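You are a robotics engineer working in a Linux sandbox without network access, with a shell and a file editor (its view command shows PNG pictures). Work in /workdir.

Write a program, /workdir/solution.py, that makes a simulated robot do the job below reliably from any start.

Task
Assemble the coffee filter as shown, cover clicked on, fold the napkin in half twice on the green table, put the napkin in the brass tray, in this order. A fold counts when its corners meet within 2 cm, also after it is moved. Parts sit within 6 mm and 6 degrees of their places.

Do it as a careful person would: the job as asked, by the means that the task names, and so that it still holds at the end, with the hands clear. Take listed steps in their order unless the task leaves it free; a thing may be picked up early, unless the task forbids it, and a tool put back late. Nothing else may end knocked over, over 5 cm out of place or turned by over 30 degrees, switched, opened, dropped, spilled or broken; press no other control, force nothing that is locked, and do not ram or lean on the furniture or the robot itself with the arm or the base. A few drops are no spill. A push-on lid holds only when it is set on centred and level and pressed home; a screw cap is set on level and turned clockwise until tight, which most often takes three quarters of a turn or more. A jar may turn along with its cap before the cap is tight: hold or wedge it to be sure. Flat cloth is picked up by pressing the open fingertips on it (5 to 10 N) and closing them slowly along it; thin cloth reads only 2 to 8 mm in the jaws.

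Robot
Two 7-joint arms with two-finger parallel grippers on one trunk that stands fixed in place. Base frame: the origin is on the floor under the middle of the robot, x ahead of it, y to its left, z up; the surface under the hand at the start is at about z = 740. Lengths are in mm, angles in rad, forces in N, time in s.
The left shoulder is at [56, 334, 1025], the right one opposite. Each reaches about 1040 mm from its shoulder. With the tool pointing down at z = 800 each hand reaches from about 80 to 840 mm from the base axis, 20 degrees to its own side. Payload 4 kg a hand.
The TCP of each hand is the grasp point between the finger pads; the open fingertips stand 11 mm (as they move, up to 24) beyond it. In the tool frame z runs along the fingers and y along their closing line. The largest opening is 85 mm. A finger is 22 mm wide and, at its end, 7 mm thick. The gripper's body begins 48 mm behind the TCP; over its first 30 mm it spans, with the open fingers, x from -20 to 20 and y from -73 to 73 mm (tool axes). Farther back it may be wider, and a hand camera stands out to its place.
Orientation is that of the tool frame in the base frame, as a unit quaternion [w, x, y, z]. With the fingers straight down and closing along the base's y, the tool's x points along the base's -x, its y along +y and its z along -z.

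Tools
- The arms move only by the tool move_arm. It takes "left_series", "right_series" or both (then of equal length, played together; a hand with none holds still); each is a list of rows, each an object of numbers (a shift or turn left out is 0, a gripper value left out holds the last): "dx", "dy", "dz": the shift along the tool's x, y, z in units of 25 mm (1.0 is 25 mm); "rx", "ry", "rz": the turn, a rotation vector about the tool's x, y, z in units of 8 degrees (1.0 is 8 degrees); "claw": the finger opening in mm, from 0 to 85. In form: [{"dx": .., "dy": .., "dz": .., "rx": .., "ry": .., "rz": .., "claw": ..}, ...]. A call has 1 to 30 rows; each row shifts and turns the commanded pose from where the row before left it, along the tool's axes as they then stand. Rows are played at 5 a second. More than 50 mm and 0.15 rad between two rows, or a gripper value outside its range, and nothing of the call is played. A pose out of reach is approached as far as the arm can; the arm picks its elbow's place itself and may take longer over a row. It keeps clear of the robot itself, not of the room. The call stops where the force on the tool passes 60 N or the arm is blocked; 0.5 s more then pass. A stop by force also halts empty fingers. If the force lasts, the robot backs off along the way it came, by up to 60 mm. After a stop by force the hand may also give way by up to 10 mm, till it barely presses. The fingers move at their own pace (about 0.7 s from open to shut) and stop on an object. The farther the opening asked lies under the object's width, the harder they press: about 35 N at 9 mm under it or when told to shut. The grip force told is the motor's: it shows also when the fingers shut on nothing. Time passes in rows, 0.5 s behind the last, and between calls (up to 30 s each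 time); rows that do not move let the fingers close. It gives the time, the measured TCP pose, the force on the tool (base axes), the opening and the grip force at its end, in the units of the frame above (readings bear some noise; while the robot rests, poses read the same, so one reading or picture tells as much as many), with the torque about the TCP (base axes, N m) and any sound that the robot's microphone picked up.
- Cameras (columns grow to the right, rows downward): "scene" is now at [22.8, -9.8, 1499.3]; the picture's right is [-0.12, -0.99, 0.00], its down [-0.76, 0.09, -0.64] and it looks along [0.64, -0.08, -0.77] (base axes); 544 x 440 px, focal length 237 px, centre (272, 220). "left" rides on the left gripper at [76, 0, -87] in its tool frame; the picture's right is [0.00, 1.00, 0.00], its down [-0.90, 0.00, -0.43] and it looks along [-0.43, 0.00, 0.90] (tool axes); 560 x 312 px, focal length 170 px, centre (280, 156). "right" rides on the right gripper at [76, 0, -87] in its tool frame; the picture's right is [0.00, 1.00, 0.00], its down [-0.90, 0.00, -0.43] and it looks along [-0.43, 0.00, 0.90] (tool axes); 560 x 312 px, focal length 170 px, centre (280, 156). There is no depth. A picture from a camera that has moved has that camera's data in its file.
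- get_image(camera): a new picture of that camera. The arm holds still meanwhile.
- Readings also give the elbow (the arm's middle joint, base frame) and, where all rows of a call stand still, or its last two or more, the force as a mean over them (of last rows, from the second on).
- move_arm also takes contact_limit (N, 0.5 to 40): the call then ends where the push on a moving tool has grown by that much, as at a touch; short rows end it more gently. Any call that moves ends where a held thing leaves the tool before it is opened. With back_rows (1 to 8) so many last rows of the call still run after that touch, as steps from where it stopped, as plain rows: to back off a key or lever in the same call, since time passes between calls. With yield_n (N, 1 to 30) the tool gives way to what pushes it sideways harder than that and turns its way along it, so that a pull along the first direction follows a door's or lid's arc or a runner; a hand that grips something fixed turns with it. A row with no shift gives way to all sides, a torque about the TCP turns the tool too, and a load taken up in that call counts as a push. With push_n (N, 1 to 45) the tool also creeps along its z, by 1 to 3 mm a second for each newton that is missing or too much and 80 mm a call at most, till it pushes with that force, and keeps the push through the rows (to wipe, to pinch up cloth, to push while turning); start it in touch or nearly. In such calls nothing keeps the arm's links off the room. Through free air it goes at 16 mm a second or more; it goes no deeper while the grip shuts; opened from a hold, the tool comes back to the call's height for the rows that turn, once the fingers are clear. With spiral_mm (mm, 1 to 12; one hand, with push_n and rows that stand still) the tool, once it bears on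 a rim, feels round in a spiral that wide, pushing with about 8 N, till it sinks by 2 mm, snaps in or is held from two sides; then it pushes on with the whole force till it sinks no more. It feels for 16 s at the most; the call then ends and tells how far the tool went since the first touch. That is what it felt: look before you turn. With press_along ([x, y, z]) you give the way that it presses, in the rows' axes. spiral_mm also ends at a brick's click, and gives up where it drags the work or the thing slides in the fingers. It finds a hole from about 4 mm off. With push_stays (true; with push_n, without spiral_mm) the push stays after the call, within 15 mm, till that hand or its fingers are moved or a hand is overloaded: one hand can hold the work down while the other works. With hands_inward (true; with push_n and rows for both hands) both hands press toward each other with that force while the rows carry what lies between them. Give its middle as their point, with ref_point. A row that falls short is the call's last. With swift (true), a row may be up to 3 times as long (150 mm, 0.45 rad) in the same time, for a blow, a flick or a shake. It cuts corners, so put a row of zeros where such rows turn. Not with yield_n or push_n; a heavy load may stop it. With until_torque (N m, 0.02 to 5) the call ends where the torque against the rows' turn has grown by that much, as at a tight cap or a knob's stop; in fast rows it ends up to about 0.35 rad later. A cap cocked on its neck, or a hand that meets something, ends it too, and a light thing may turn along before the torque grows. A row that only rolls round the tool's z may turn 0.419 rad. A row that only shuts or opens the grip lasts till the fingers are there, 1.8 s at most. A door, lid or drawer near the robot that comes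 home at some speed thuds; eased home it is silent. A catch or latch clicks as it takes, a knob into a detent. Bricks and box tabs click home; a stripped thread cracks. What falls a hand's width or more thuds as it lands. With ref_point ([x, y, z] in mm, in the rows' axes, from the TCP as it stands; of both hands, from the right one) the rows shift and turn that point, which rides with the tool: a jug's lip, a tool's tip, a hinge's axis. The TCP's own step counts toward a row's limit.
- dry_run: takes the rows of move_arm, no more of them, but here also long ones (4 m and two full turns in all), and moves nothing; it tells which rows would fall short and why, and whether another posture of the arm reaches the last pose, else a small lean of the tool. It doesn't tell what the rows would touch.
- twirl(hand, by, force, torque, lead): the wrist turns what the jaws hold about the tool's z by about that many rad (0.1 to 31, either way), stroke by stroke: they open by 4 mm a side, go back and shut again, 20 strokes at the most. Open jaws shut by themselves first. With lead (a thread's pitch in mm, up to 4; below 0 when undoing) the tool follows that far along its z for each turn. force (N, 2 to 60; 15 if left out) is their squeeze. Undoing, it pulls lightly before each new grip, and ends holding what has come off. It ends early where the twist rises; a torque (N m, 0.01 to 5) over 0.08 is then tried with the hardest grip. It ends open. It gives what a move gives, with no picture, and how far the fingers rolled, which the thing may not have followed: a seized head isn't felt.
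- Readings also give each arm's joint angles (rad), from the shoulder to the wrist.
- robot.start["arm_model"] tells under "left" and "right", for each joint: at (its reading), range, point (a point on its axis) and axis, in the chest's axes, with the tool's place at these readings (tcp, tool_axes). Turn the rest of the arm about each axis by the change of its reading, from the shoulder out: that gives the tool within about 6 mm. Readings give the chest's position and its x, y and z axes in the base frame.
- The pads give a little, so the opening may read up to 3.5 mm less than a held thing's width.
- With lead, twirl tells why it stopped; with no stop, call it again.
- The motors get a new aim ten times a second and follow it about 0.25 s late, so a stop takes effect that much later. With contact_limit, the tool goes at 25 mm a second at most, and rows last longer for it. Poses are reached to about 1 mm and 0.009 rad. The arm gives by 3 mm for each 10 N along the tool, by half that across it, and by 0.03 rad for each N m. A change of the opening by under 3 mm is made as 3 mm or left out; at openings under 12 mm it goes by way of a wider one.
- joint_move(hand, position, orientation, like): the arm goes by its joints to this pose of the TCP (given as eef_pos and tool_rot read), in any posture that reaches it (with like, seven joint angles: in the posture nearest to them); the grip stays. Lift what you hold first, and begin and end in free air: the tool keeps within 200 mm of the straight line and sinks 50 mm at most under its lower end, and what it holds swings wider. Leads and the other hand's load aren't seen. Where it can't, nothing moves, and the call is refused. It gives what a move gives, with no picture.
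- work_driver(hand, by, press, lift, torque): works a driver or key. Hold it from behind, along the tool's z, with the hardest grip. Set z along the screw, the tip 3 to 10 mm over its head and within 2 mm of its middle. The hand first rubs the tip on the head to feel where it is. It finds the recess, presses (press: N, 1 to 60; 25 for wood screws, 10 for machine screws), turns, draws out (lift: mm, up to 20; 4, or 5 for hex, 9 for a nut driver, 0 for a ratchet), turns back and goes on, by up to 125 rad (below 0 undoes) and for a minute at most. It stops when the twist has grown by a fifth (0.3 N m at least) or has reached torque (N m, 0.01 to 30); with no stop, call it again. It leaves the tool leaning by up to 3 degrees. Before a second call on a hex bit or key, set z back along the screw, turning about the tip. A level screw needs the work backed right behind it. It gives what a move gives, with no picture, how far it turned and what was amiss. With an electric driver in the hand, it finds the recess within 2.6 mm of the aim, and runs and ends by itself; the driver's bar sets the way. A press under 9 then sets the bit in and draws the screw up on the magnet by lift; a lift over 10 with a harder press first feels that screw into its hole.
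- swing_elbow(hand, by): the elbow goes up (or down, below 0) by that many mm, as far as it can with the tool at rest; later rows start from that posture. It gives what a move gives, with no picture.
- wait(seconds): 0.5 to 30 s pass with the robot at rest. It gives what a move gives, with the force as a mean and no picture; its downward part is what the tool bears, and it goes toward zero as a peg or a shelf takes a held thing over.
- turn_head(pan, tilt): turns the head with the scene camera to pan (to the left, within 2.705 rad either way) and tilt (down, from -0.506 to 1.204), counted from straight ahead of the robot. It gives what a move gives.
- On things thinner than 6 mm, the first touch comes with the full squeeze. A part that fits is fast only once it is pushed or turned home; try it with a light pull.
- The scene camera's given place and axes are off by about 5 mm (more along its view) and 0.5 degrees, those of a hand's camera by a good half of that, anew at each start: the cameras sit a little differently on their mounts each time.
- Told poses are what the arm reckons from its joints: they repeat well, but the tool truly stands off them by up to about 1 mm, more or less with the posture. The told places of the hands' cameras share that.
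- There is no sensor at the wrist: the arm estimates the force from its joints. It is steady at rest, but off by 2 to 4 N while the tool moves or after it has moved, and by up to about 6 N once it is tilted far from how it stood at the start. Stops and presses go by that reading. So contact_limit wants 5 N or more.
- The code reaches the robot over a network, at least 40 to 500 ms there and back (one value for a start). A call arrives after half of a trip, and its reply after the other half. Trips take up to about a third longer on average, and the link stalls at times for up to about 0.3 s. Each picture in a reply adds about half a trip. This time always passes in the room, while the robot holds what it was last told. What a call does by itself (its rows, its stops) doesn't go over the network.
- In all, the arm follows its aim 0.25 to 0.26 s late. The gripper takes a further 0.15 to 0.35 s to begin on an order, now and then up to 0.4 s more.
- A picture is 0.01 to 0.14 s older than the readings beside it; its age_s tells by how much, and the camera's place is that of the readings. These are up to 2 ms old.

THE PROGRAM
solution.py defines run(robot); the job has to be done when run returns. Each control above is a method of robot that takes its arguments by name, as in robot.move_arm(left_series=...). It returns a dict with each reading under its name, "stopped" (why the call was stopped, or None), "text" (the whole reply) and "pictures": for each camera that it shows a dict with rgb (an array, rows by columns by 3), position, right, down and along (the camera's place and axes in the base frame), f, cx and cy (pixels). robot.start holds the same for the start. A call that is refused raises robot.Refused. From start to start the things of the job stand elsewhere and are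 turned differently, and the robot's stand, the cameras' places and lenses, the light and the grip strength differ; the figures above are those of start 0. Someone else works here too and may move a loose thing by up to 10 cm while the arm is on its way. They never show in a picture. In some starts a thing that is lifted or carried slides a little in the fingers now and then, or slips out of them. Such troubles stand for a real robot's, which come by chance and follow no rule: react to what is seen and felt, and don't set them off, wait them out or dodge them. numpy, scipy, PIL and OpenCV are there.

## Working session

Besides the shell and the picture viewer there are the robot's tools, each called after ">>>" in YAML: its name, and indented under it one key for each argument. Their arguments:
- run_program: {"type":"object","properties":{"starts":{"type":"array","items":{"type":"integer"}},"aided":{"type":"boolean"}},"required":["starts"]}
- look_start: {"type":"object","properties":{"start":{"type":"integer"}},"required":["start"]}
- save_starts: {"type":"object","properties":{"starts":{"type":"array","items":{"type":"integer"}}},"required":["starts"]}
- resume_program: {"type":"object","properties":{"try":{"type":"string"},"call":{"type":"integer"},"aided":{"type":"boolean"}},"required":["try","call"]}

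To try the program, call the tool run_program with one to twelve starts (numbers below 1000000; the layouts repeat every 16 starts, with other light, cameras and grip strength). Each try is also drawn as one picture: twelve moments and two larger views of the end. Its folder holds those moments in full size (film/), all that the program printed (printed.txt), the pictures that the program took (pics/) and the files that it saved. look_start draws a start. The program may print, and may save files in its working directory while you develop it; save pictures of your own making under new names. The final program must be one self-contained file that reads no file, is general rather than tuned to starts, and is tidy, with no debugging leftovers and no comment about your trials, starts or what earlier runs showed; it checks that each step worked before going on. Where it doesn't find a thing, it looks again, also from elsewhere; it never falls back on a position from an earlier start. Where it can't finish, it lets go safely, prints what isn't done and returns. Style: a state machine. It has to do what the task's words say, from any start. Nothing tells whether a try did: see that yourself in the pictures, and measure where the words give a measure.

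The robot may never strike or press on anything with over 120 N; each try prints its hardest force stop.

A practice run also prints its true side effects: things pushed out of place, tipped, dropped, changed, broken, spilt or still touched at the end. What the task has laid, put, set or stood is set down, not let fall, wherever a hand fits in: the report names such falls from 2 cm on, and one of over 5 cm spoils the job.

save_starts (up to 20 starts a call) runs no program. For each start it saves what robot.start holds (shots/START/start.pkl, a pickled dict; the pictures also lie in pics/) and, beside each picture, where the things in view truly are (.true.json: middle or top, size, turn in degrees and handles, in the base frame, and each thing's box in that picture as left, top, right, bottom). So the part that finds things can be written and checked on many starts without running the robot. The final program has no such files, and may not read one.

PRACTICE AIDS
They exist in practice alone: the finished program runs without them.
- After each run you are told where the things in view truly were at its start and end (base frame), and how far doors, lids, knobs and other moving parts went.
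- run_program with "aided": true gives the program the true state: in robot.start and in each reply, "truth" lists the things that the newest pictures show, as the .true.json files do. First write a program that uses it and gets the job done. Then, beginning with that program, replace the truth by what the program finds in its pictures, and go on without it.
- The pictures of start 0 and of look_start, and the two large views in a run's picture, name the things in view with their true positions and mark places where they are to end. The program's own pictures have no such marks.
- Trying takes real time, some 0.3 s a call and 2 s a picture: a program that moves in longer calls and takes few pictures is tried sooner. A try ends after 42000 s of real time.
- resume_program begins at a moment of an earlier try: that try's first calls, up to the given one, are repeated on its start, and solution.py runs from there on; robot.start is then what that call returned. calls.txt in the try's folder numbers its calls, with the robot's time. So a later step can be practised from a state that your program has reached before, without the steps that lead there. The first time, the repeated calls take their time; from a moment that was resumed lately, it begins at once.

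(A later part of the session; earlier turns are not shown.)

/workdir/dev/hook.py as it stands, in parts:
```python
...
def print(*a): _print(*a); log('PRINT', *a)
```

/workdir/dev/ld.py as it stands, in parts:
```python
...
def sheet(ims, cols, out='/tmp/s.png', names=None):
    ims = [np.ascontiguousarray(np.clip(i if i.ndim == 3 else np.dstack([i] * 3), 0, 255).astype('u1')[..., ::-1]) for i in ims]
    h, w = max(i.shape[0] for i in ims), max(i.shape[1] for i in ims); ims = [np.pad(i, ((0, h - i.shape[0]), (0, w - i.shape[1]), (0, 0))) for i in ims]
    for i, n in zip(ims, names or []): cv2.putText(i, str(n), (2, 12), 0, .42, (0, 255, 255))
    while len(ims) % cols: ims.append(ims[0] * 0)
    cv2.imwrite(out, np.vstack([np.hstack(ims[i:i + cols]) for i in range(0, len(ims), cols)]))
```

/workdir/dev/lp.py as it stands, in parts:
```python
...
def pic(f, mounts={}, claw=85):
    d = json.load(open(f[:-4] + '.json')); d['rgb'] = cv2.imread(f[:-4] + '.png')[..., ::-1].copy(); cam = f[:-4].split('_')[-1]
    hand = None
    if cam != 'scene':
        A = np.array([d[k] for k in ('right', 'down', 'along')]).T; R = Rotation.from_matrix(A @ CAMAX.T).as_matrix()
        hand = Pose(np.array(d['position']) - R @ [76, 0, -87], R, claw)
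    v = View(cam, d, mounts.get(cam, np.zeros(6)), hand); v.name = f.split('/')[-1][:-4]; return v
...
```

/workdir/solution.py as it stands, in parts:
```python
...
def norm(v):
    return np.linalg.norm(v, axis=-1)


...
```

>>> run_program:
  starts: [9004,9005,9006,9007,9008,9009,9010,9011,9012,9013,9014,9017]

```text
start 9004: the program ran to its end; ended at 634 s after 336 calls; force stops 0; side effects: none; picture: runs/073_start9004/film.png
truly, at the start (base frame, mm): drip saucer middle [544.0, 401.0, 746.0], turned 121.0 degrees; filter pot middle [539.0, 513.0, 770.0], turned 11.0 degrees; coffee chamber middle [558.0, 288.0, 773.0], turned -69.0 degrees; plunger middle [417.0, 409.0, 756.0], turned 37.0 degrees; filter cover middle [317.0, 372.0, 752.0], turned -67.0 degrees; napkin middle [442.0, 27.0, 740.0], its own corners [[278.0, 216.0, 741.0], [257.0, -127.0, 741.0], [598.0, -154.0, 741.0], [619.0, 189.0, 741.0]], 100% lying open; green table top [562.0, 50.0, 740.0], turned -90.0 degrees; tray top [434.0, -329.0, 744.0], turned -89.0 degrees; brass tray middle [434.0, -329.0, 751.0], turned -89.0 degrees; leaflet middle [750.0, 254.0, 873.0], turned -84.0 degrees
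truly, at the end (base frame, mm): drip saucer middle [557.0, 394.0, 746.0], turned 106.0 degrees; filter pot middle [556.0, 391.0, 773.0], turned 12.0 degrees; coffee chamber middle [556.0, 390.0, 828.0], turned -157.0 degrees; filter cover middle [556.0, 390.0, 865.0], turned -67.0 degrees; napkin middle [427.0, -326.0, 747.0], its own corners [[347.0, -411.0, 748.0], [346.0, -404.0, 745.0], [342.0, -404.0, 745.0], [347.0, -403.0, 747.0]], 27% lying open; green table top [562.0, 50.0, 740.0], turned -90.0 degrees; tray top [434.0, -329.0, 744.0], turned -89.0 degrees; brass tray middle [434.0, -329.0, 751.0], turned -89.0 degrees; cooling bowl middle [720.0, -320.0, 759.0], turned 90.0 degrees
stack_part: the pot has slid in the fingers
stack_part: it slipped from the fingers
stand_up: the hand met something at the chamber
take_stock: the chamber was not found
stand_up: it slipped from the fingers
stack_part: the pot is not where it was
fetch_part: the plunger is not where it was
The filter is assembled, and the napkin lies folded in the tray.

start 9005: the program ran to its end; ended at 356 s after 166 calls; force stops 0; side effects: none; picture: runs/073_start9005/film.png
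truly, at the start (base frame, mm): drip saucer middle [486.0, 215.0, 746.0], turned 154.0 degrees; filter pot middle [757.0, 227.0, 770.0], turned -60.0 degrees; coffee chamber middle [591.0, 443.0, 773.0], turned 85.0 degrees; plunger middle [632.0, 279.0, 756.0], turned -2.0 degrees; filter cover middle [461.0, 332.0, 752.0], turned 127.0 degrees; napkin middle [643.0, -52.0, 740.0], its own corners [[472.0, 131.0, 741.0], [464.0, -212.0, 741.0], [805.0, -227.0, 741.0], [814.0, 116.0, 741.0]], 100% lying open; green table top [712.0, -50.0, 740.0], turned -90.0 degrees; tray top [605.0, -447.0, 744.0], turned -120.0 degrees
truly, at the end (base frame, mm): drip saucer middle [486.0, 215.0, 746.0], turned 154.0 degrees; filter pot middle [487.0, 215.0, 773.0], turned -60.0 degrees; coffee chamber middle [487.0, 215.0, 828.0], turned 85.0 degrees; filter cover middle [487.0, 215.0, 865.0], turned 127.0 degrees; napkin middle [610.0, -438.0, 750.0], its own corners [[576.0, -329.0, 747.0], [580.0, -331.0, 745.0], [584.0, -330.0, 745.0], [584.0, -333.0, 746.0]], 27% lying open; green table top [712.0, -50.0, 740.0], turned -90.0 degrees; tray top [605.0, -447.0, 744.0], turned -120.0 degrees; brass tray middle [605.0, -447.0, 751.0], turned -120.0 degrees
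The filter is assembled, and the napkin lies folded in the tray.

start 9006: the program ran to its end; ended at 282 s after 161 calls; force stops 0; side effects: none; picture: runs/073_start9006/film.png
truly, at the start (base frame, mm): drip saucer middle [499.0, 566.0, 746.0], turned -20.0 degrees; filter pot middle [649.0, 536.0, 770.0], turned -34.0 degrees; coffee chamber middle [653.0, 400.0, 773.0], turned -68.0 degrees; plunger middle [473.0, 330.0, 756.0], turned -6.0 degrees; filter cover middle [565.0, 337.0, 752.0], turned 101.0 degrees; napkin middle [554.0, 87.0, 740.0], its own corners [[379.0, 266.0, 741.0], [379.0, -78.0, 741.0], [721.0, -84.0, 741.0], [720.0, 259.0, 741.0]], 100% lying open; green table top [712.0, 100.0, 740.0], turned -90.0 degrees; tray top [654.0, -289.0, 744.0], turned -104.0 degrees; leaflet middle [862.0, 463.0, 873.0], turned -90.0 degrees
truly, at the end (base frame, mm): drip saucer middle [499.0, 566.0, 746.0], turned -20.0 degrees; filter pot middle [502.0, 566.0, 773.0], turned -34.0 degrees; coffee chamber middle [501.0, 566.0, 828.0], turned -67.0 degrees; filter cover middle [501.0, 566.0, 865.0], turned 101.0 degrees; napkin middle [658.0, -285.0, 748.0], its own corners [[590.0, -192.0, 747.0], [600.0, -188.0, 745.0], [600.0, -187.0, 746.0], [601.0, -191.0, 747.0]], 27% lying open; green table top [712.0, 100.0, 740.0], turned -90.0 degrees; tray top [654.0, -289.0, 744.0], turned -104.0 degrees; brass tray middle [654.0, -289.0, 751.0], turned -104.0 degrees
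The filter is assembled, and the napkin lies folded in the tray.

start 9007: the program ran to its end; ended at 321 s after 187 calls; force stops 0; side effects: none; picture: runs/073_start9007/film.png
truly, at the start (base frame, mm): drip saucer middle [699.0, 339.0, 746.0], turned 49.0 degrees; filter pot middle [578.0, 455.0, 770.0], turned 122.0 degrees; coffee chamber middle [642.0, 573.0, 773.0], turned -42.0 degrees; plunger middle [560.0, 369.0, 756.0], turned -125.0 degrees; filter cover middle [530.0, 604.0, 752.0], turned -88.0 degrees; napkin middle [609.0, 78.0, 740.0], its own corners [[432.0, 255.0, 741.0], [436.0, -88.0, 741.0], [777.0, -91.0, 741.0], [774.0, 252.0, 741.0]], 100% lying open; green table top [712.0, 100.0, 740.0], turned -90.0 degrees; tray top [555.0, -272.0, 744.0], turned -100.0 degrees
truly, at the end (base frame, mm): drip saucer middle [699.0, 339.0, 746.0], turned 49.0 degrees; filter pot middle [700.0, 341.0, 773.0], turned 122.0 degrees; coffee chamber middle [700.0, 340.0, 828.0], turned -39.0 degrees; filter cover middle [700.0, 340.0, 865.0], turned -87.0 degrees; napkin middle [546.0, -273.0, 752.0], its own corners [[448.0, -338.0, 747.0], [459.0, -337.0, 745.0], [453.0, -333.0, 745.0], [453.0, -333.0, 746.0]], 25% lying open; green table top [712.0, 100.0, 740.0], turned -90.0 degrees; tray top [555.0, -272.0, 744.0], turned -100.0 degrees; brass tray middle [555.0, -272.0, 751.0], turned -100.0 degrees
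fetch_part: the chamber is not in the fingers
The filter is assembled, and the napkin lies folded in the tray.

start 9008: the program ran to its end; ended at 360 s after 166 calls; force stops 0; side effects: none; picture: runs/073_start9008/film.png
truly, at the start (base frame, mm): drip saucer middle [560.0, 142.0, 746.0], turned -93.0 degrees; filter pot middle [783.0, 162.0, 770.0], turned 178.0 degrees; coffee chamber middle [506.0, 315.0, 773.0], turned 84.0 degrees; plunger middle [662.0, 160.0, 756.0], turned -167.0 degrees; filter cover middle [599.0, 378.0, 752.0], turned -34.0 degrees; napkin middle [642.0, -95.0, 740.0], its own corners [[468.0, 85.0, 741.0], [465.0, -259.0, 741.0], [807.0, -268.0, 741.0], [810.0, 75.0, 741.0]], 100% lying open; green table top [713.0, -100.0, 740.0], turned -90.0 degrees; tray top [635.0, -484.0, 744.0], turned -67.0 degrees; brass tray middle [635.0, -484.0, 751.0], turned -67.0 degrees
truly, at the end (base frame, mm): drip saucer middle [560.0, 142.0, 746.0], turned -93.0 degrees; filter pot middle [562.0, 143.0, 773.0], turned 178.0 degrees; coffee chamber middle [562.0, 143.0, 828.0], turned 84.0 degrees; filter cover middle [562.0, 143.0, 865.0], turned -34.0 degrees; napkin middle [634.0, -479.0, 748.0], its own corners [[526.0, -439.0, 747.0], [531.0, -432.0, 745.0], [531.0, -433.0, 746.0], [533.0, -433.0, 747.0]], 27% lying open; green table top [713.0, -100.0, 740.0], turned -90.0 degrees; tray top [635.0, -484.0, 744.0], turned -67.0 degrees; brass tray middle [635.0, -484.0, 751.0], turned -67.0 degrees
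The filter is assembled, and the napkin lies folded in the tray.

start 9009: the program ran to its end; ended at 307 s after 167 calls; force stops 0; side effects: none; picture: runs/073_start9009/film.png
truly, at the start (base frame, mm): drip saucer middle [499.0, 452.0, 746.0], turned -81.0 degrees; filter pot middle [516.0, 212.0, 770.0], turned 29.0 degrees; coffee chamber middle [422.0, 184.0, 773.0], turned 107.0 degrees; plunger middle [626.0, 241.0, 756.0], turned 11.0 degrees; filter cover middle [482.0, 338.0, 752.0], turned -74.0 degrees; napkin middle [467.0, -62.0, 740.0], its own corners [[297.0, 121.0, 741.0], [287.0, -222.0, 741.0], [628.0, -239.0, 741.0], [638.0, 104.0, 741.0]], 100% lying open; green table top [613.0, -50.0, 740.0], turned -90.0 degrees; tray top [539.0, -443.0, 744.0], turned -86.0 degrees; leaflet middle [793.0, 295.0, 873.0], turned -96.0 degrees; coffee beaker middle [780.0, -300.0, 775.0], turned 90.0 degrees; brass tray middle [539.0, -443.0, 751.0], turned -86.0 degrees
truly, at the end (base frame, mm): drip saucer middle [500.0, 452.0, 746.0], turned -81.0 degrees; filter pot middle [501.0, 454.0, 773.0], turned 29.0 degrees; coffee chamber middle [501.0, 455.0, 828.0], turned 107.0 degrees; filter cover middle [501.0, 455.0, 865.0], turned -74.0 degrees; napkin middle [530.0, -445.0, 748.0], its own corners [[453.0, -531.0, 747.0], [457.0, -530.0, 745.0], [450.0, -528.0, 745.0], [454.0, -525.0, 746.0]], 26% lying open; green table top [613.0, -50.0, 740.0], turned -90.0 degrees; tray top [539.0, -443.0, 744.0], turned -86.0 degrees; brass tray middle [539.0, -443.0, 751.0], turned -86.0 degrees; cooling bowl middle [770.0, -420.0, 759.0], turned 90.0 degrees
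The filter is assembled, and the napkin lies folded in the tray.

start 9010: the program ran to its end; ended at 317 s after 169 calls; force stops 0; side effects: none; picture: runs/073_start9010/film.png
truly, at the start (base frame, mm): drip saucer middle [511.0, 274.0, 746.0], turned -9.0 degrees; filter pot middle [613.0, 517.0, 770.0], turned 45.0 degrees; coffee chamber middle [336.0, 542.0, 773.0], turned -177.0 degrees; plunger middle [393.0, 302.0, 756.0], turned -38.0 degrees; filter cover middle [289.0, 309.0, 752.0], turned 14.0 degrees; napkin middle [460.0, 22.0, 740.0], its own corners [[281.0, 197.0, 741.0], [289.0, -147.0, 741.0], [631.0, -145.0, 741.0], [622.0, 198.0, 741.0]], 100% lying open; green table top [562.0, 50.0, 740.0], turned -90.0 degrees; tray top [393.0, -333.0, 744.0], turned -97.0 degrees
truly, at the end (base frame, mm): drip saucer middle [511.0, 274.0, 746.0], turned -9.0 degrees; filter pot middle [512.0, 275.0, 773.0], turned 15.0 degrees; coffee chamber middle [512.0, 274.0, 828.0], turned 173.0 degrees; filter cover middle [512.0, 274.0, 865.0], turned 14.0 degrees; napkin middle [390.0, -336.0, 748.0], its own corners [[297.0, -408.0, 747.0], [301.0, -404.0, 745.0], [298.0, -401.0, 745.0], [300.0, -401.0, 746.0]], 26% lying open; green table top [562.0, 50.0, 740.0], turned -90.0 degrees; tray top [393.0, -333.0, 744.0], turned -97.0 degrees; brass tray middle [393.0, -333.0, 751.0], turned -97.0 degrees; cooling bowl middle [720.0, -320.0, 759.0], turned 90.0 degrees
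The filter is assembled, and the napkin lies folded in the tray.

start 9011: the program ran to its end; ended at 280 s after 165 calls; force stops 0; side effects: none; picture: runs/073_start9011/film.png
truly, at the start (base frame, mm): drip saucer middle [575.0, 332.0, 746.0], turned 73.0 degrees; filter pot middle [495.0, 528.0, 770.0], turned -80.0 degrees; coffee chamber middle [699.0, 471.0, 773.0], turned -148.0 degrees; plunger middle [458.0, 310.0, 756.0], turned 103.0 degrees; filter cover middle [742.0, 297.0, 752.0], turned -177.0 degrees; napkin middle [619.0, 37.0, 740.0], its own corners [[452.0, 223.0, 741.0], [437.0, -120.0, 741.0], [778.0, -141.0, 741.0], [793.0, 202.0, 741.0]], 100% lying open; green table top [762.0, 50.0, 740.0], turned -90.0 degrees; tray top [597.0, -323.0, 744.0], turned -61.0 degrees
truly, at the end (base frame, mm): drip saucer middle [576.0, 332.0, 746.0], turned 73.0 degrees; filter pot middle [579.0, 333.0, 773.0], turned -80.0 degrees; coffee chamber middle [579.0, 333.0, 828.0], turned -147.0 degrees; filter cover middle [579.0, 333.0, 865.0], turned -177.0 degrees; napkin middle [600.0, -319.0, 748.0], its own corners [[489.0, -285.0, 747.0], [490.0, -292.0, 745.0], [490.0, -288.0, 745.0], [495.0, -287.0, 746.0]], 27% lying open; green table top [762.0, 50.0, 740.0], turned -90.0 degrees; tray top [597.0, -323.0, 744.0], turned -61.0 degrees; brass tray middle [597.0, -323.0, 751.0], turned -61.0 degrees
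The filter is assembled, and the napkin lies folded in the tray.

start 9012: the program ran to its end; ended at 324 s after 175 calls; force stops 0; side effects: none; picture: runs/073_start9012/film.png
truly, at the start (base frame, mm): drip saucer middle [728.0, 240.0, 746.0], turned 15.0 degrees; filter pot middle [697.0, 350.0, 770.0], turned 158.0 degrees; coffee chamber middle [605.0, 407.0, 773.0], turned -55.0 degrees; plunger middle [426.0, 239.0, 756.0], turned 177.0 degrees; filter cover middle [528.0, 292.0, 752.0], turned -119.0 degrees; napkin middle [609.0, -9.0, 740.0], its own corners [[456.0, 189.0, 741.0], [415.0, -152.0, 741.0], [754.0, -199.0, 741.0], [794.0, 141.0, 741.0]], 100% lying open; green table top [712.0, 0.0, 740.0], turned -90.0 degrees; tray top [607.0, -335.0, 744.0], turned -88.0 degrees; brass tray middle [607.0, -335.0, 751.0], turned -88.0 degrees
truly, at the end (base frame, mm): drip saucer middle [728.0, 240.0, 746.0], turned 15.0 degrees; filter pot middle [729.0, 238.0, 773.0], turned 78.0 degrees; coffee chamber middle [729.0, 238.0, 828.0], turned -55.0 degrees; filter cover middle [729.0, 238.0, 865.0], turned -119.0 degrees; napkin middle [609.0, -333.0, 748.0], its own corners [[529.0, -246.0, 746.0], [531.0, -252.0, 745.0], [533.0, -250.0, 745.0], [537.0, -249.0, 746.0]], 26% lying open; green table top [712.0, 0.0, 740.0], turned -90.0 degrees; tray top [607.0, -335.0, 744.0], turned -88.0 degrees; brass tray middle [607.0, -335.0, 751.0], turned -88.0 degrees
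fetch_part: the pot is not in the fingers
The filter is assembled, and the napkin lies folded in the tray.

start 9013: the program ran to its end; ended at 279 s after 168 calls; force stops 0; side effects: none; picture: runs/073_start9013/film.png
truly, at the start (base frame, mm): drip saucer middle [714.0, 286.0, 746.0], turned -125.0 degrees; filter pot middle [552.0, 267.0, 770.0], turned -129.0 degrees; coffee chamber middle [763.0, 389.0, 773.0], turned 90.0 degrees; plunger middle [546.0, 520.0, 756.0], turned 163.0 degrees; filter cover middle [564.0, 377.0, 752.0], turned -5.0 degrees; napkin middle [679.0, -12.0, 740.0], its own corners [[493.0, 155.0, 741.0], [515.0, -188.0, 741.0], [856.0, -172.0, 741.0], [834.0, 170.0, 744.0]], 100% lying open; green table top [763.0, 0.0, 740.0], turned -90.0 degrees; tray top [686.0, -401.0, 744.0], turned -76.0 degrees
truly, at the end (base frame, mm): drip saucer middle [715.0, 286.0, 746.0], turned -125.0 degrees; filter pot middle [717.0, 286.0, 773.0], turned -129.0 degrees; coffee chamber middle [716.0, 286.0, 828.0], turned 90.0 degrees; filter cover middle [716.0, 286.0, 865.0], turned -7.0 degrees; napkin middle [692.0, -383.0, 754.0], its own corners [[589.0, -333.0, 747.0], [594.0, -334.0, 745.0], [595.0, -331.0, 745.0], [597.0, -333.0, 746.0]], 24% lying open; green table top [763.0, 0.0, 740.0], turned -90.0 degrees; tray top [686.0, -401.0, 744.0], turned -76.0 degrees; brass tray middle [686.0, -401.0, 751.0], turned -76.0 degrees
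The filter is assembled, and the napkin lies folded in the tray.

start 9014: the program ran to its end; ended at 285 s after 166 calls; force stops 0; side effects: none; picture: runs/073_start9014/film.png
truly, at the start (base frame, mm): drip saucer middle [481.0, 364.0, 746.0], turned -122.0 degrees; filter pot middle [501.0, 481.0, 770.0], turned -120.0 degrees; coffee chamber middle [355.0, 574.0, 773.0], turned -152.0 degrees; plunger middle [338.0, 322.0, 756.0], turned 61.0 degrees; filter cover middle [356.0, 462.0, 752.0], turned 78.0 degrees; napkin middle [458.0, 67.0, 740.0], its own corners [[314.0, 271.0, 741.0], [258.0, -68.0, 741.0], [594.0, -130.0, 741.0], [650.0, 209.0, 741.0]], 100% lying open; green table top [562.0, 50.0, 740.0], turned -90.0 degrees; tray top [428.0, -334.0, 744.0], turned -98.0 degrees
truly, at the end (base frame, mm): drip saucer middle [481.0, 364.0, 746.0], turned -122.0 degrees; filter pot middle [484.0, 365.0, 773.0], turned -120.0 degrees; coffee chamber middle [484.0, 366.0, 828.0], turned -152.0 degrees; filter cover middle [484.0, 366.0, 865.0], turned 78.0 degrees; napkin middle [423.0, -334.0, 752.0], its own corners [[332.0, -401.0, 747.0], [335.0, -402.0, 745.0], [330.0, -400.0, 745.0], [335.0, -394.0, 746.0]], 24% lying open; green table top [562.0, 50.0, 740.0], turned -90.0 degrees; tray top [428.0, -334.0, 744.0], turned -98.0 degrees; brass tray middle [428.0, -334.0, 751.0], turned -98.0 degrees; cooling bowl middle [720.0, -320.0, 759.0], turned 90.0 degrees; leaflet middle [756.0, 290.0, 873.0], turned -93.0 degrees
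The filter is assembled, and the napkin lies folded in the tray.

start 9017: the program ran to its end; ended at 320 s after 191 calls; force stops 0; side effects: none; picture: runs/073_start9017/film.png
truly, at the start (base frame, mm): drip saucer middle [650.0, 302.0, 746.0], turned 10.0 degrees; filter pot middle [633.0, 468.0, 770.0], turned 102.0 degrees; coffee chamber middle [385.0, 354.0, 773.0], turned 152.0 degrees; plunger middle [542.0, 271.0, 756.0], turned -29.0 degrees; filter cover middle [417.0, 506.0, 752.0], turned -130.0 degrees; napkin middle [555.0, 24.0, 740.0], its own corners [[371.0, 193.0, 741.0], [389.0, -150.0, 741.0], [730.0, -139.0, 741.0], [712.0, 204.0, 741.0]], 100% lying open; green table top [662.0, 50.0, 740.0], turned -90.0 degrees; tray top [460.0, -293.0, 744.0], turned -90.0 degrees; brass tray middle [460.0, -293.0, 751.0], turned -90.0 degrees; leaflet middle [832.0, 348.0, 873.0], turned -89.0 degrees
truly, at the end (base frame, mm): drip saucer middle [650.0, 302.0, 746.0], turned 10.0 degrees; filter pot middle [652.0, 302.0, 773.0], turned 102.0 degrees; coffee chamber middle [652.0, 302.0, 828.0], turned 152.0 degrees; filter cover middle [652.0, 302.0, 865.0], turned -129.0 degrees; napkin middle [455.0, -294.0, 747.0], its own corners [[379.0, -379.0, 747.0], [376.0, -374.0, 745.0], [372.0, -374.0, 745.0], [378.0, -372.0, 746.0]], 27% lying open; green table top [662.0, 50.0, 740.0], turned -90.0 degrees; tray top [460.0, -293.0, 744.0], turned -90.0 degrees; brass tray middle [460.0, -293.0, 751.0], turned -90.0 degrees
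stack_part: it slipped from the fingers
fetch_part: the cover is not where it was
The filter is assembled, and the napkin lies folded in the tray.
```

```bash
cd /workdir
cp solution.py dev/solution_073.py; python - <<'EOF'
import numpy as np
C={9004:[[347,-411,748],[346,-404,745],[342,-404,745],[347,-403,747]],9005:[[576,-329,747],[580,-331,745],[584,-330,745],[584,-333,746]],9006:[[590,-192,747],[600,-188,745],[600,-187,746],[601,-191,747]],9007:[[448,-338,747],[459,-337,745],[453,-333,745],[453,-333,746]],9008:[[526,-439,747],[531,-432,745],[531,-433,746],[533,-433,747]],9009:[[453,-531,747],[457,-530,745],[450,-528,745],[454,-525,746]],9010:[[297,-408,747],[301,-404,745],[298,-401,745],[300,-401,746]],9011:[[489,-285,747],[490,-292,745],[490,-288,745],[495,-287,746]],9012:[[529,-246,746],[531,-252,745],[533,-250,745],[537,-249,746]],9013:[[589,-333,747],[594,-334,745],[595,-331,745],[597,-333,746]],9014:[[332,-401,747],[335,-402,745],[330,-400,745],[335,-394,746]],9017:[[379,-379,747],[376,-374,745],[372,-374,745],[378,-372,746]]}
print({k:round(max(np.linalg.norm(np.subtract(p,q)) for p in v for q in v),1).item() for k,v in C.items()})
EOF
ls runs/073_start9004/pics/*.png | xargs -n1 basename | tr '\n' ' '
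```

```text
{9004: 9.1, 9005: 9.0, 9006: 11.2, 9007: 11.2, 9008: 9.2, 9009: 7.3, 9010: 7.7, 9011: 7.3, 9012: 8.5, 9013: 8.1, 9014: 8.1, 9017: 8.8}
000_left.png 000_right.png 000_scene.png 003_scene.png 005_right.png 007_right.png 012_left.png 015_left.png 021_left.png 023_left.png 026_left.png 032_left.png 037_left.png 050_left.png 052_left.png 055_left.png 061_left.png 063_left.png 072_left.png 074_left.png 081_left.png 089_left.png 092_left.png 094_left.png 097_left.png 099_left.png 102_left.png 105_left.png 106_left.png 108_left.png 120_left.png 122_left.png 125_left.png 127_left.png 129_left.png 131_left.png 137_left.png 139_left.png 142_left.png 144_left.png 146_left.png 148_left.png 151_left.png 152_left.png 154_left.png 167_left.png 169_left.png 172_left.png 174_left.png 176_left.png 178_left.png 181_left.png 182_left.png 184_left.png 201_left.png 206_left.png 209_left.png 219_left.png 221_left.png 224_left.png 226_left.png 228_left.png 230_left.png 232_left.png 237_left.png 240_left.png 247_left.png 250_left.png 256_left.png 259_left.png 262_left.png 267_left.png 269_left.png 277_left.png 280_left.png 285_left.png 288_left.png 297_left.png 305_left.png 308_scene.png 309_scene.png 312_left.png 313_right.png 330_right.png 337_scene.png 341_scene.png 343_scene.png 345_scene.png 354_right.png 367_scene.png 370_scene.png 377_scene.png 
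```

View /workdir/runs/073_start9004/film.png

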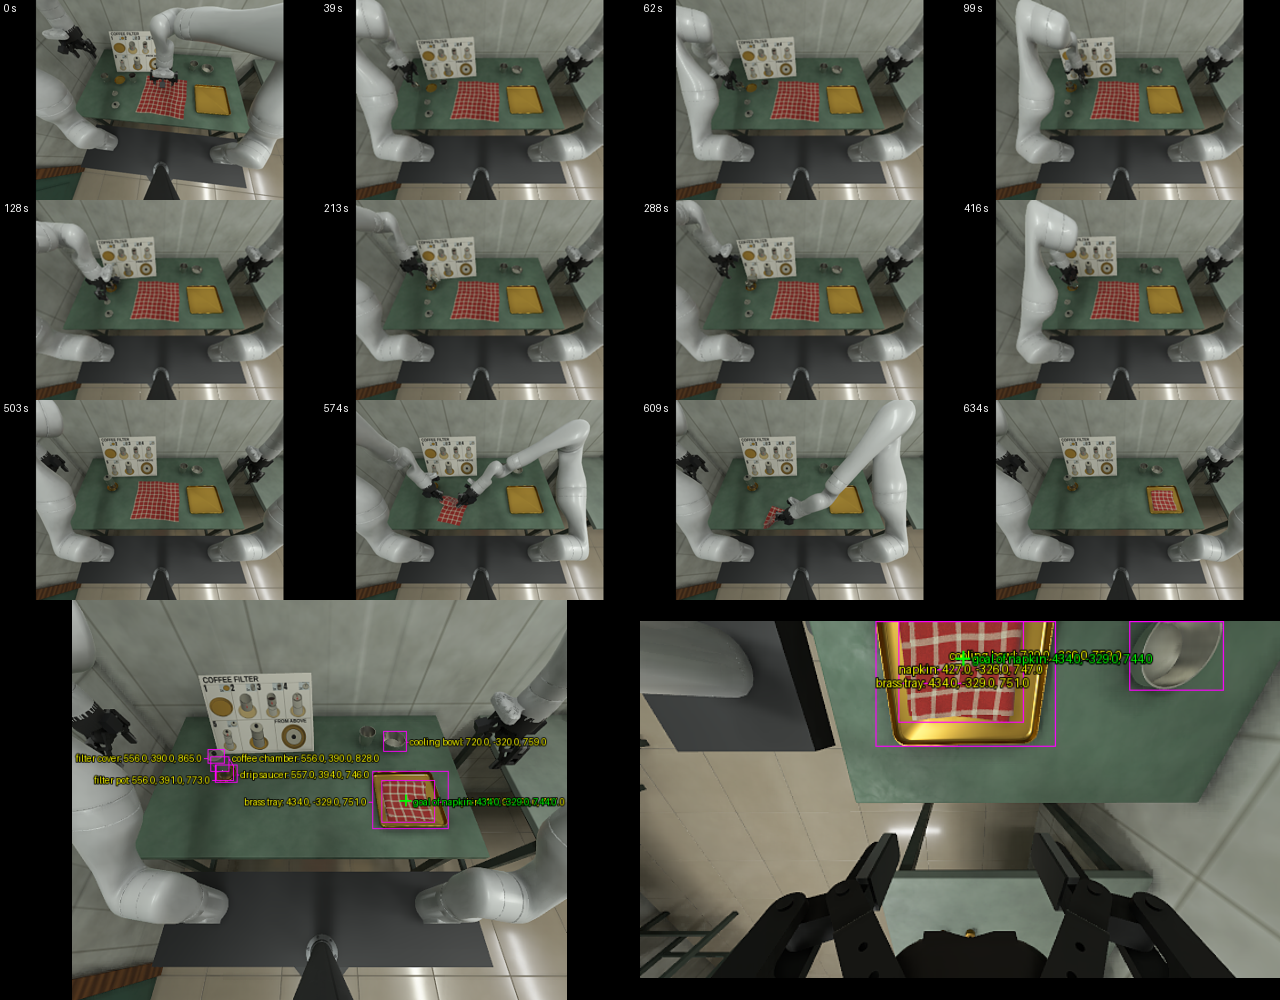

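```bash
cd /workdir && python - <<'EOF'
exec(open('/workdir/dev/lp.py').read())
n = '081 089 094 106 108 122 137 139 152 154 169 182 184 201 209 219'.split()
sheet([cv2.resize(pic(f'runs/073_start9004/pics/{k}_left.png').rgb, None, fx=.75, fy=.75, interpolation=cv2.INTER_AREA) for k in n], 4, names=n)
EOF
```

```text
(no output)
```

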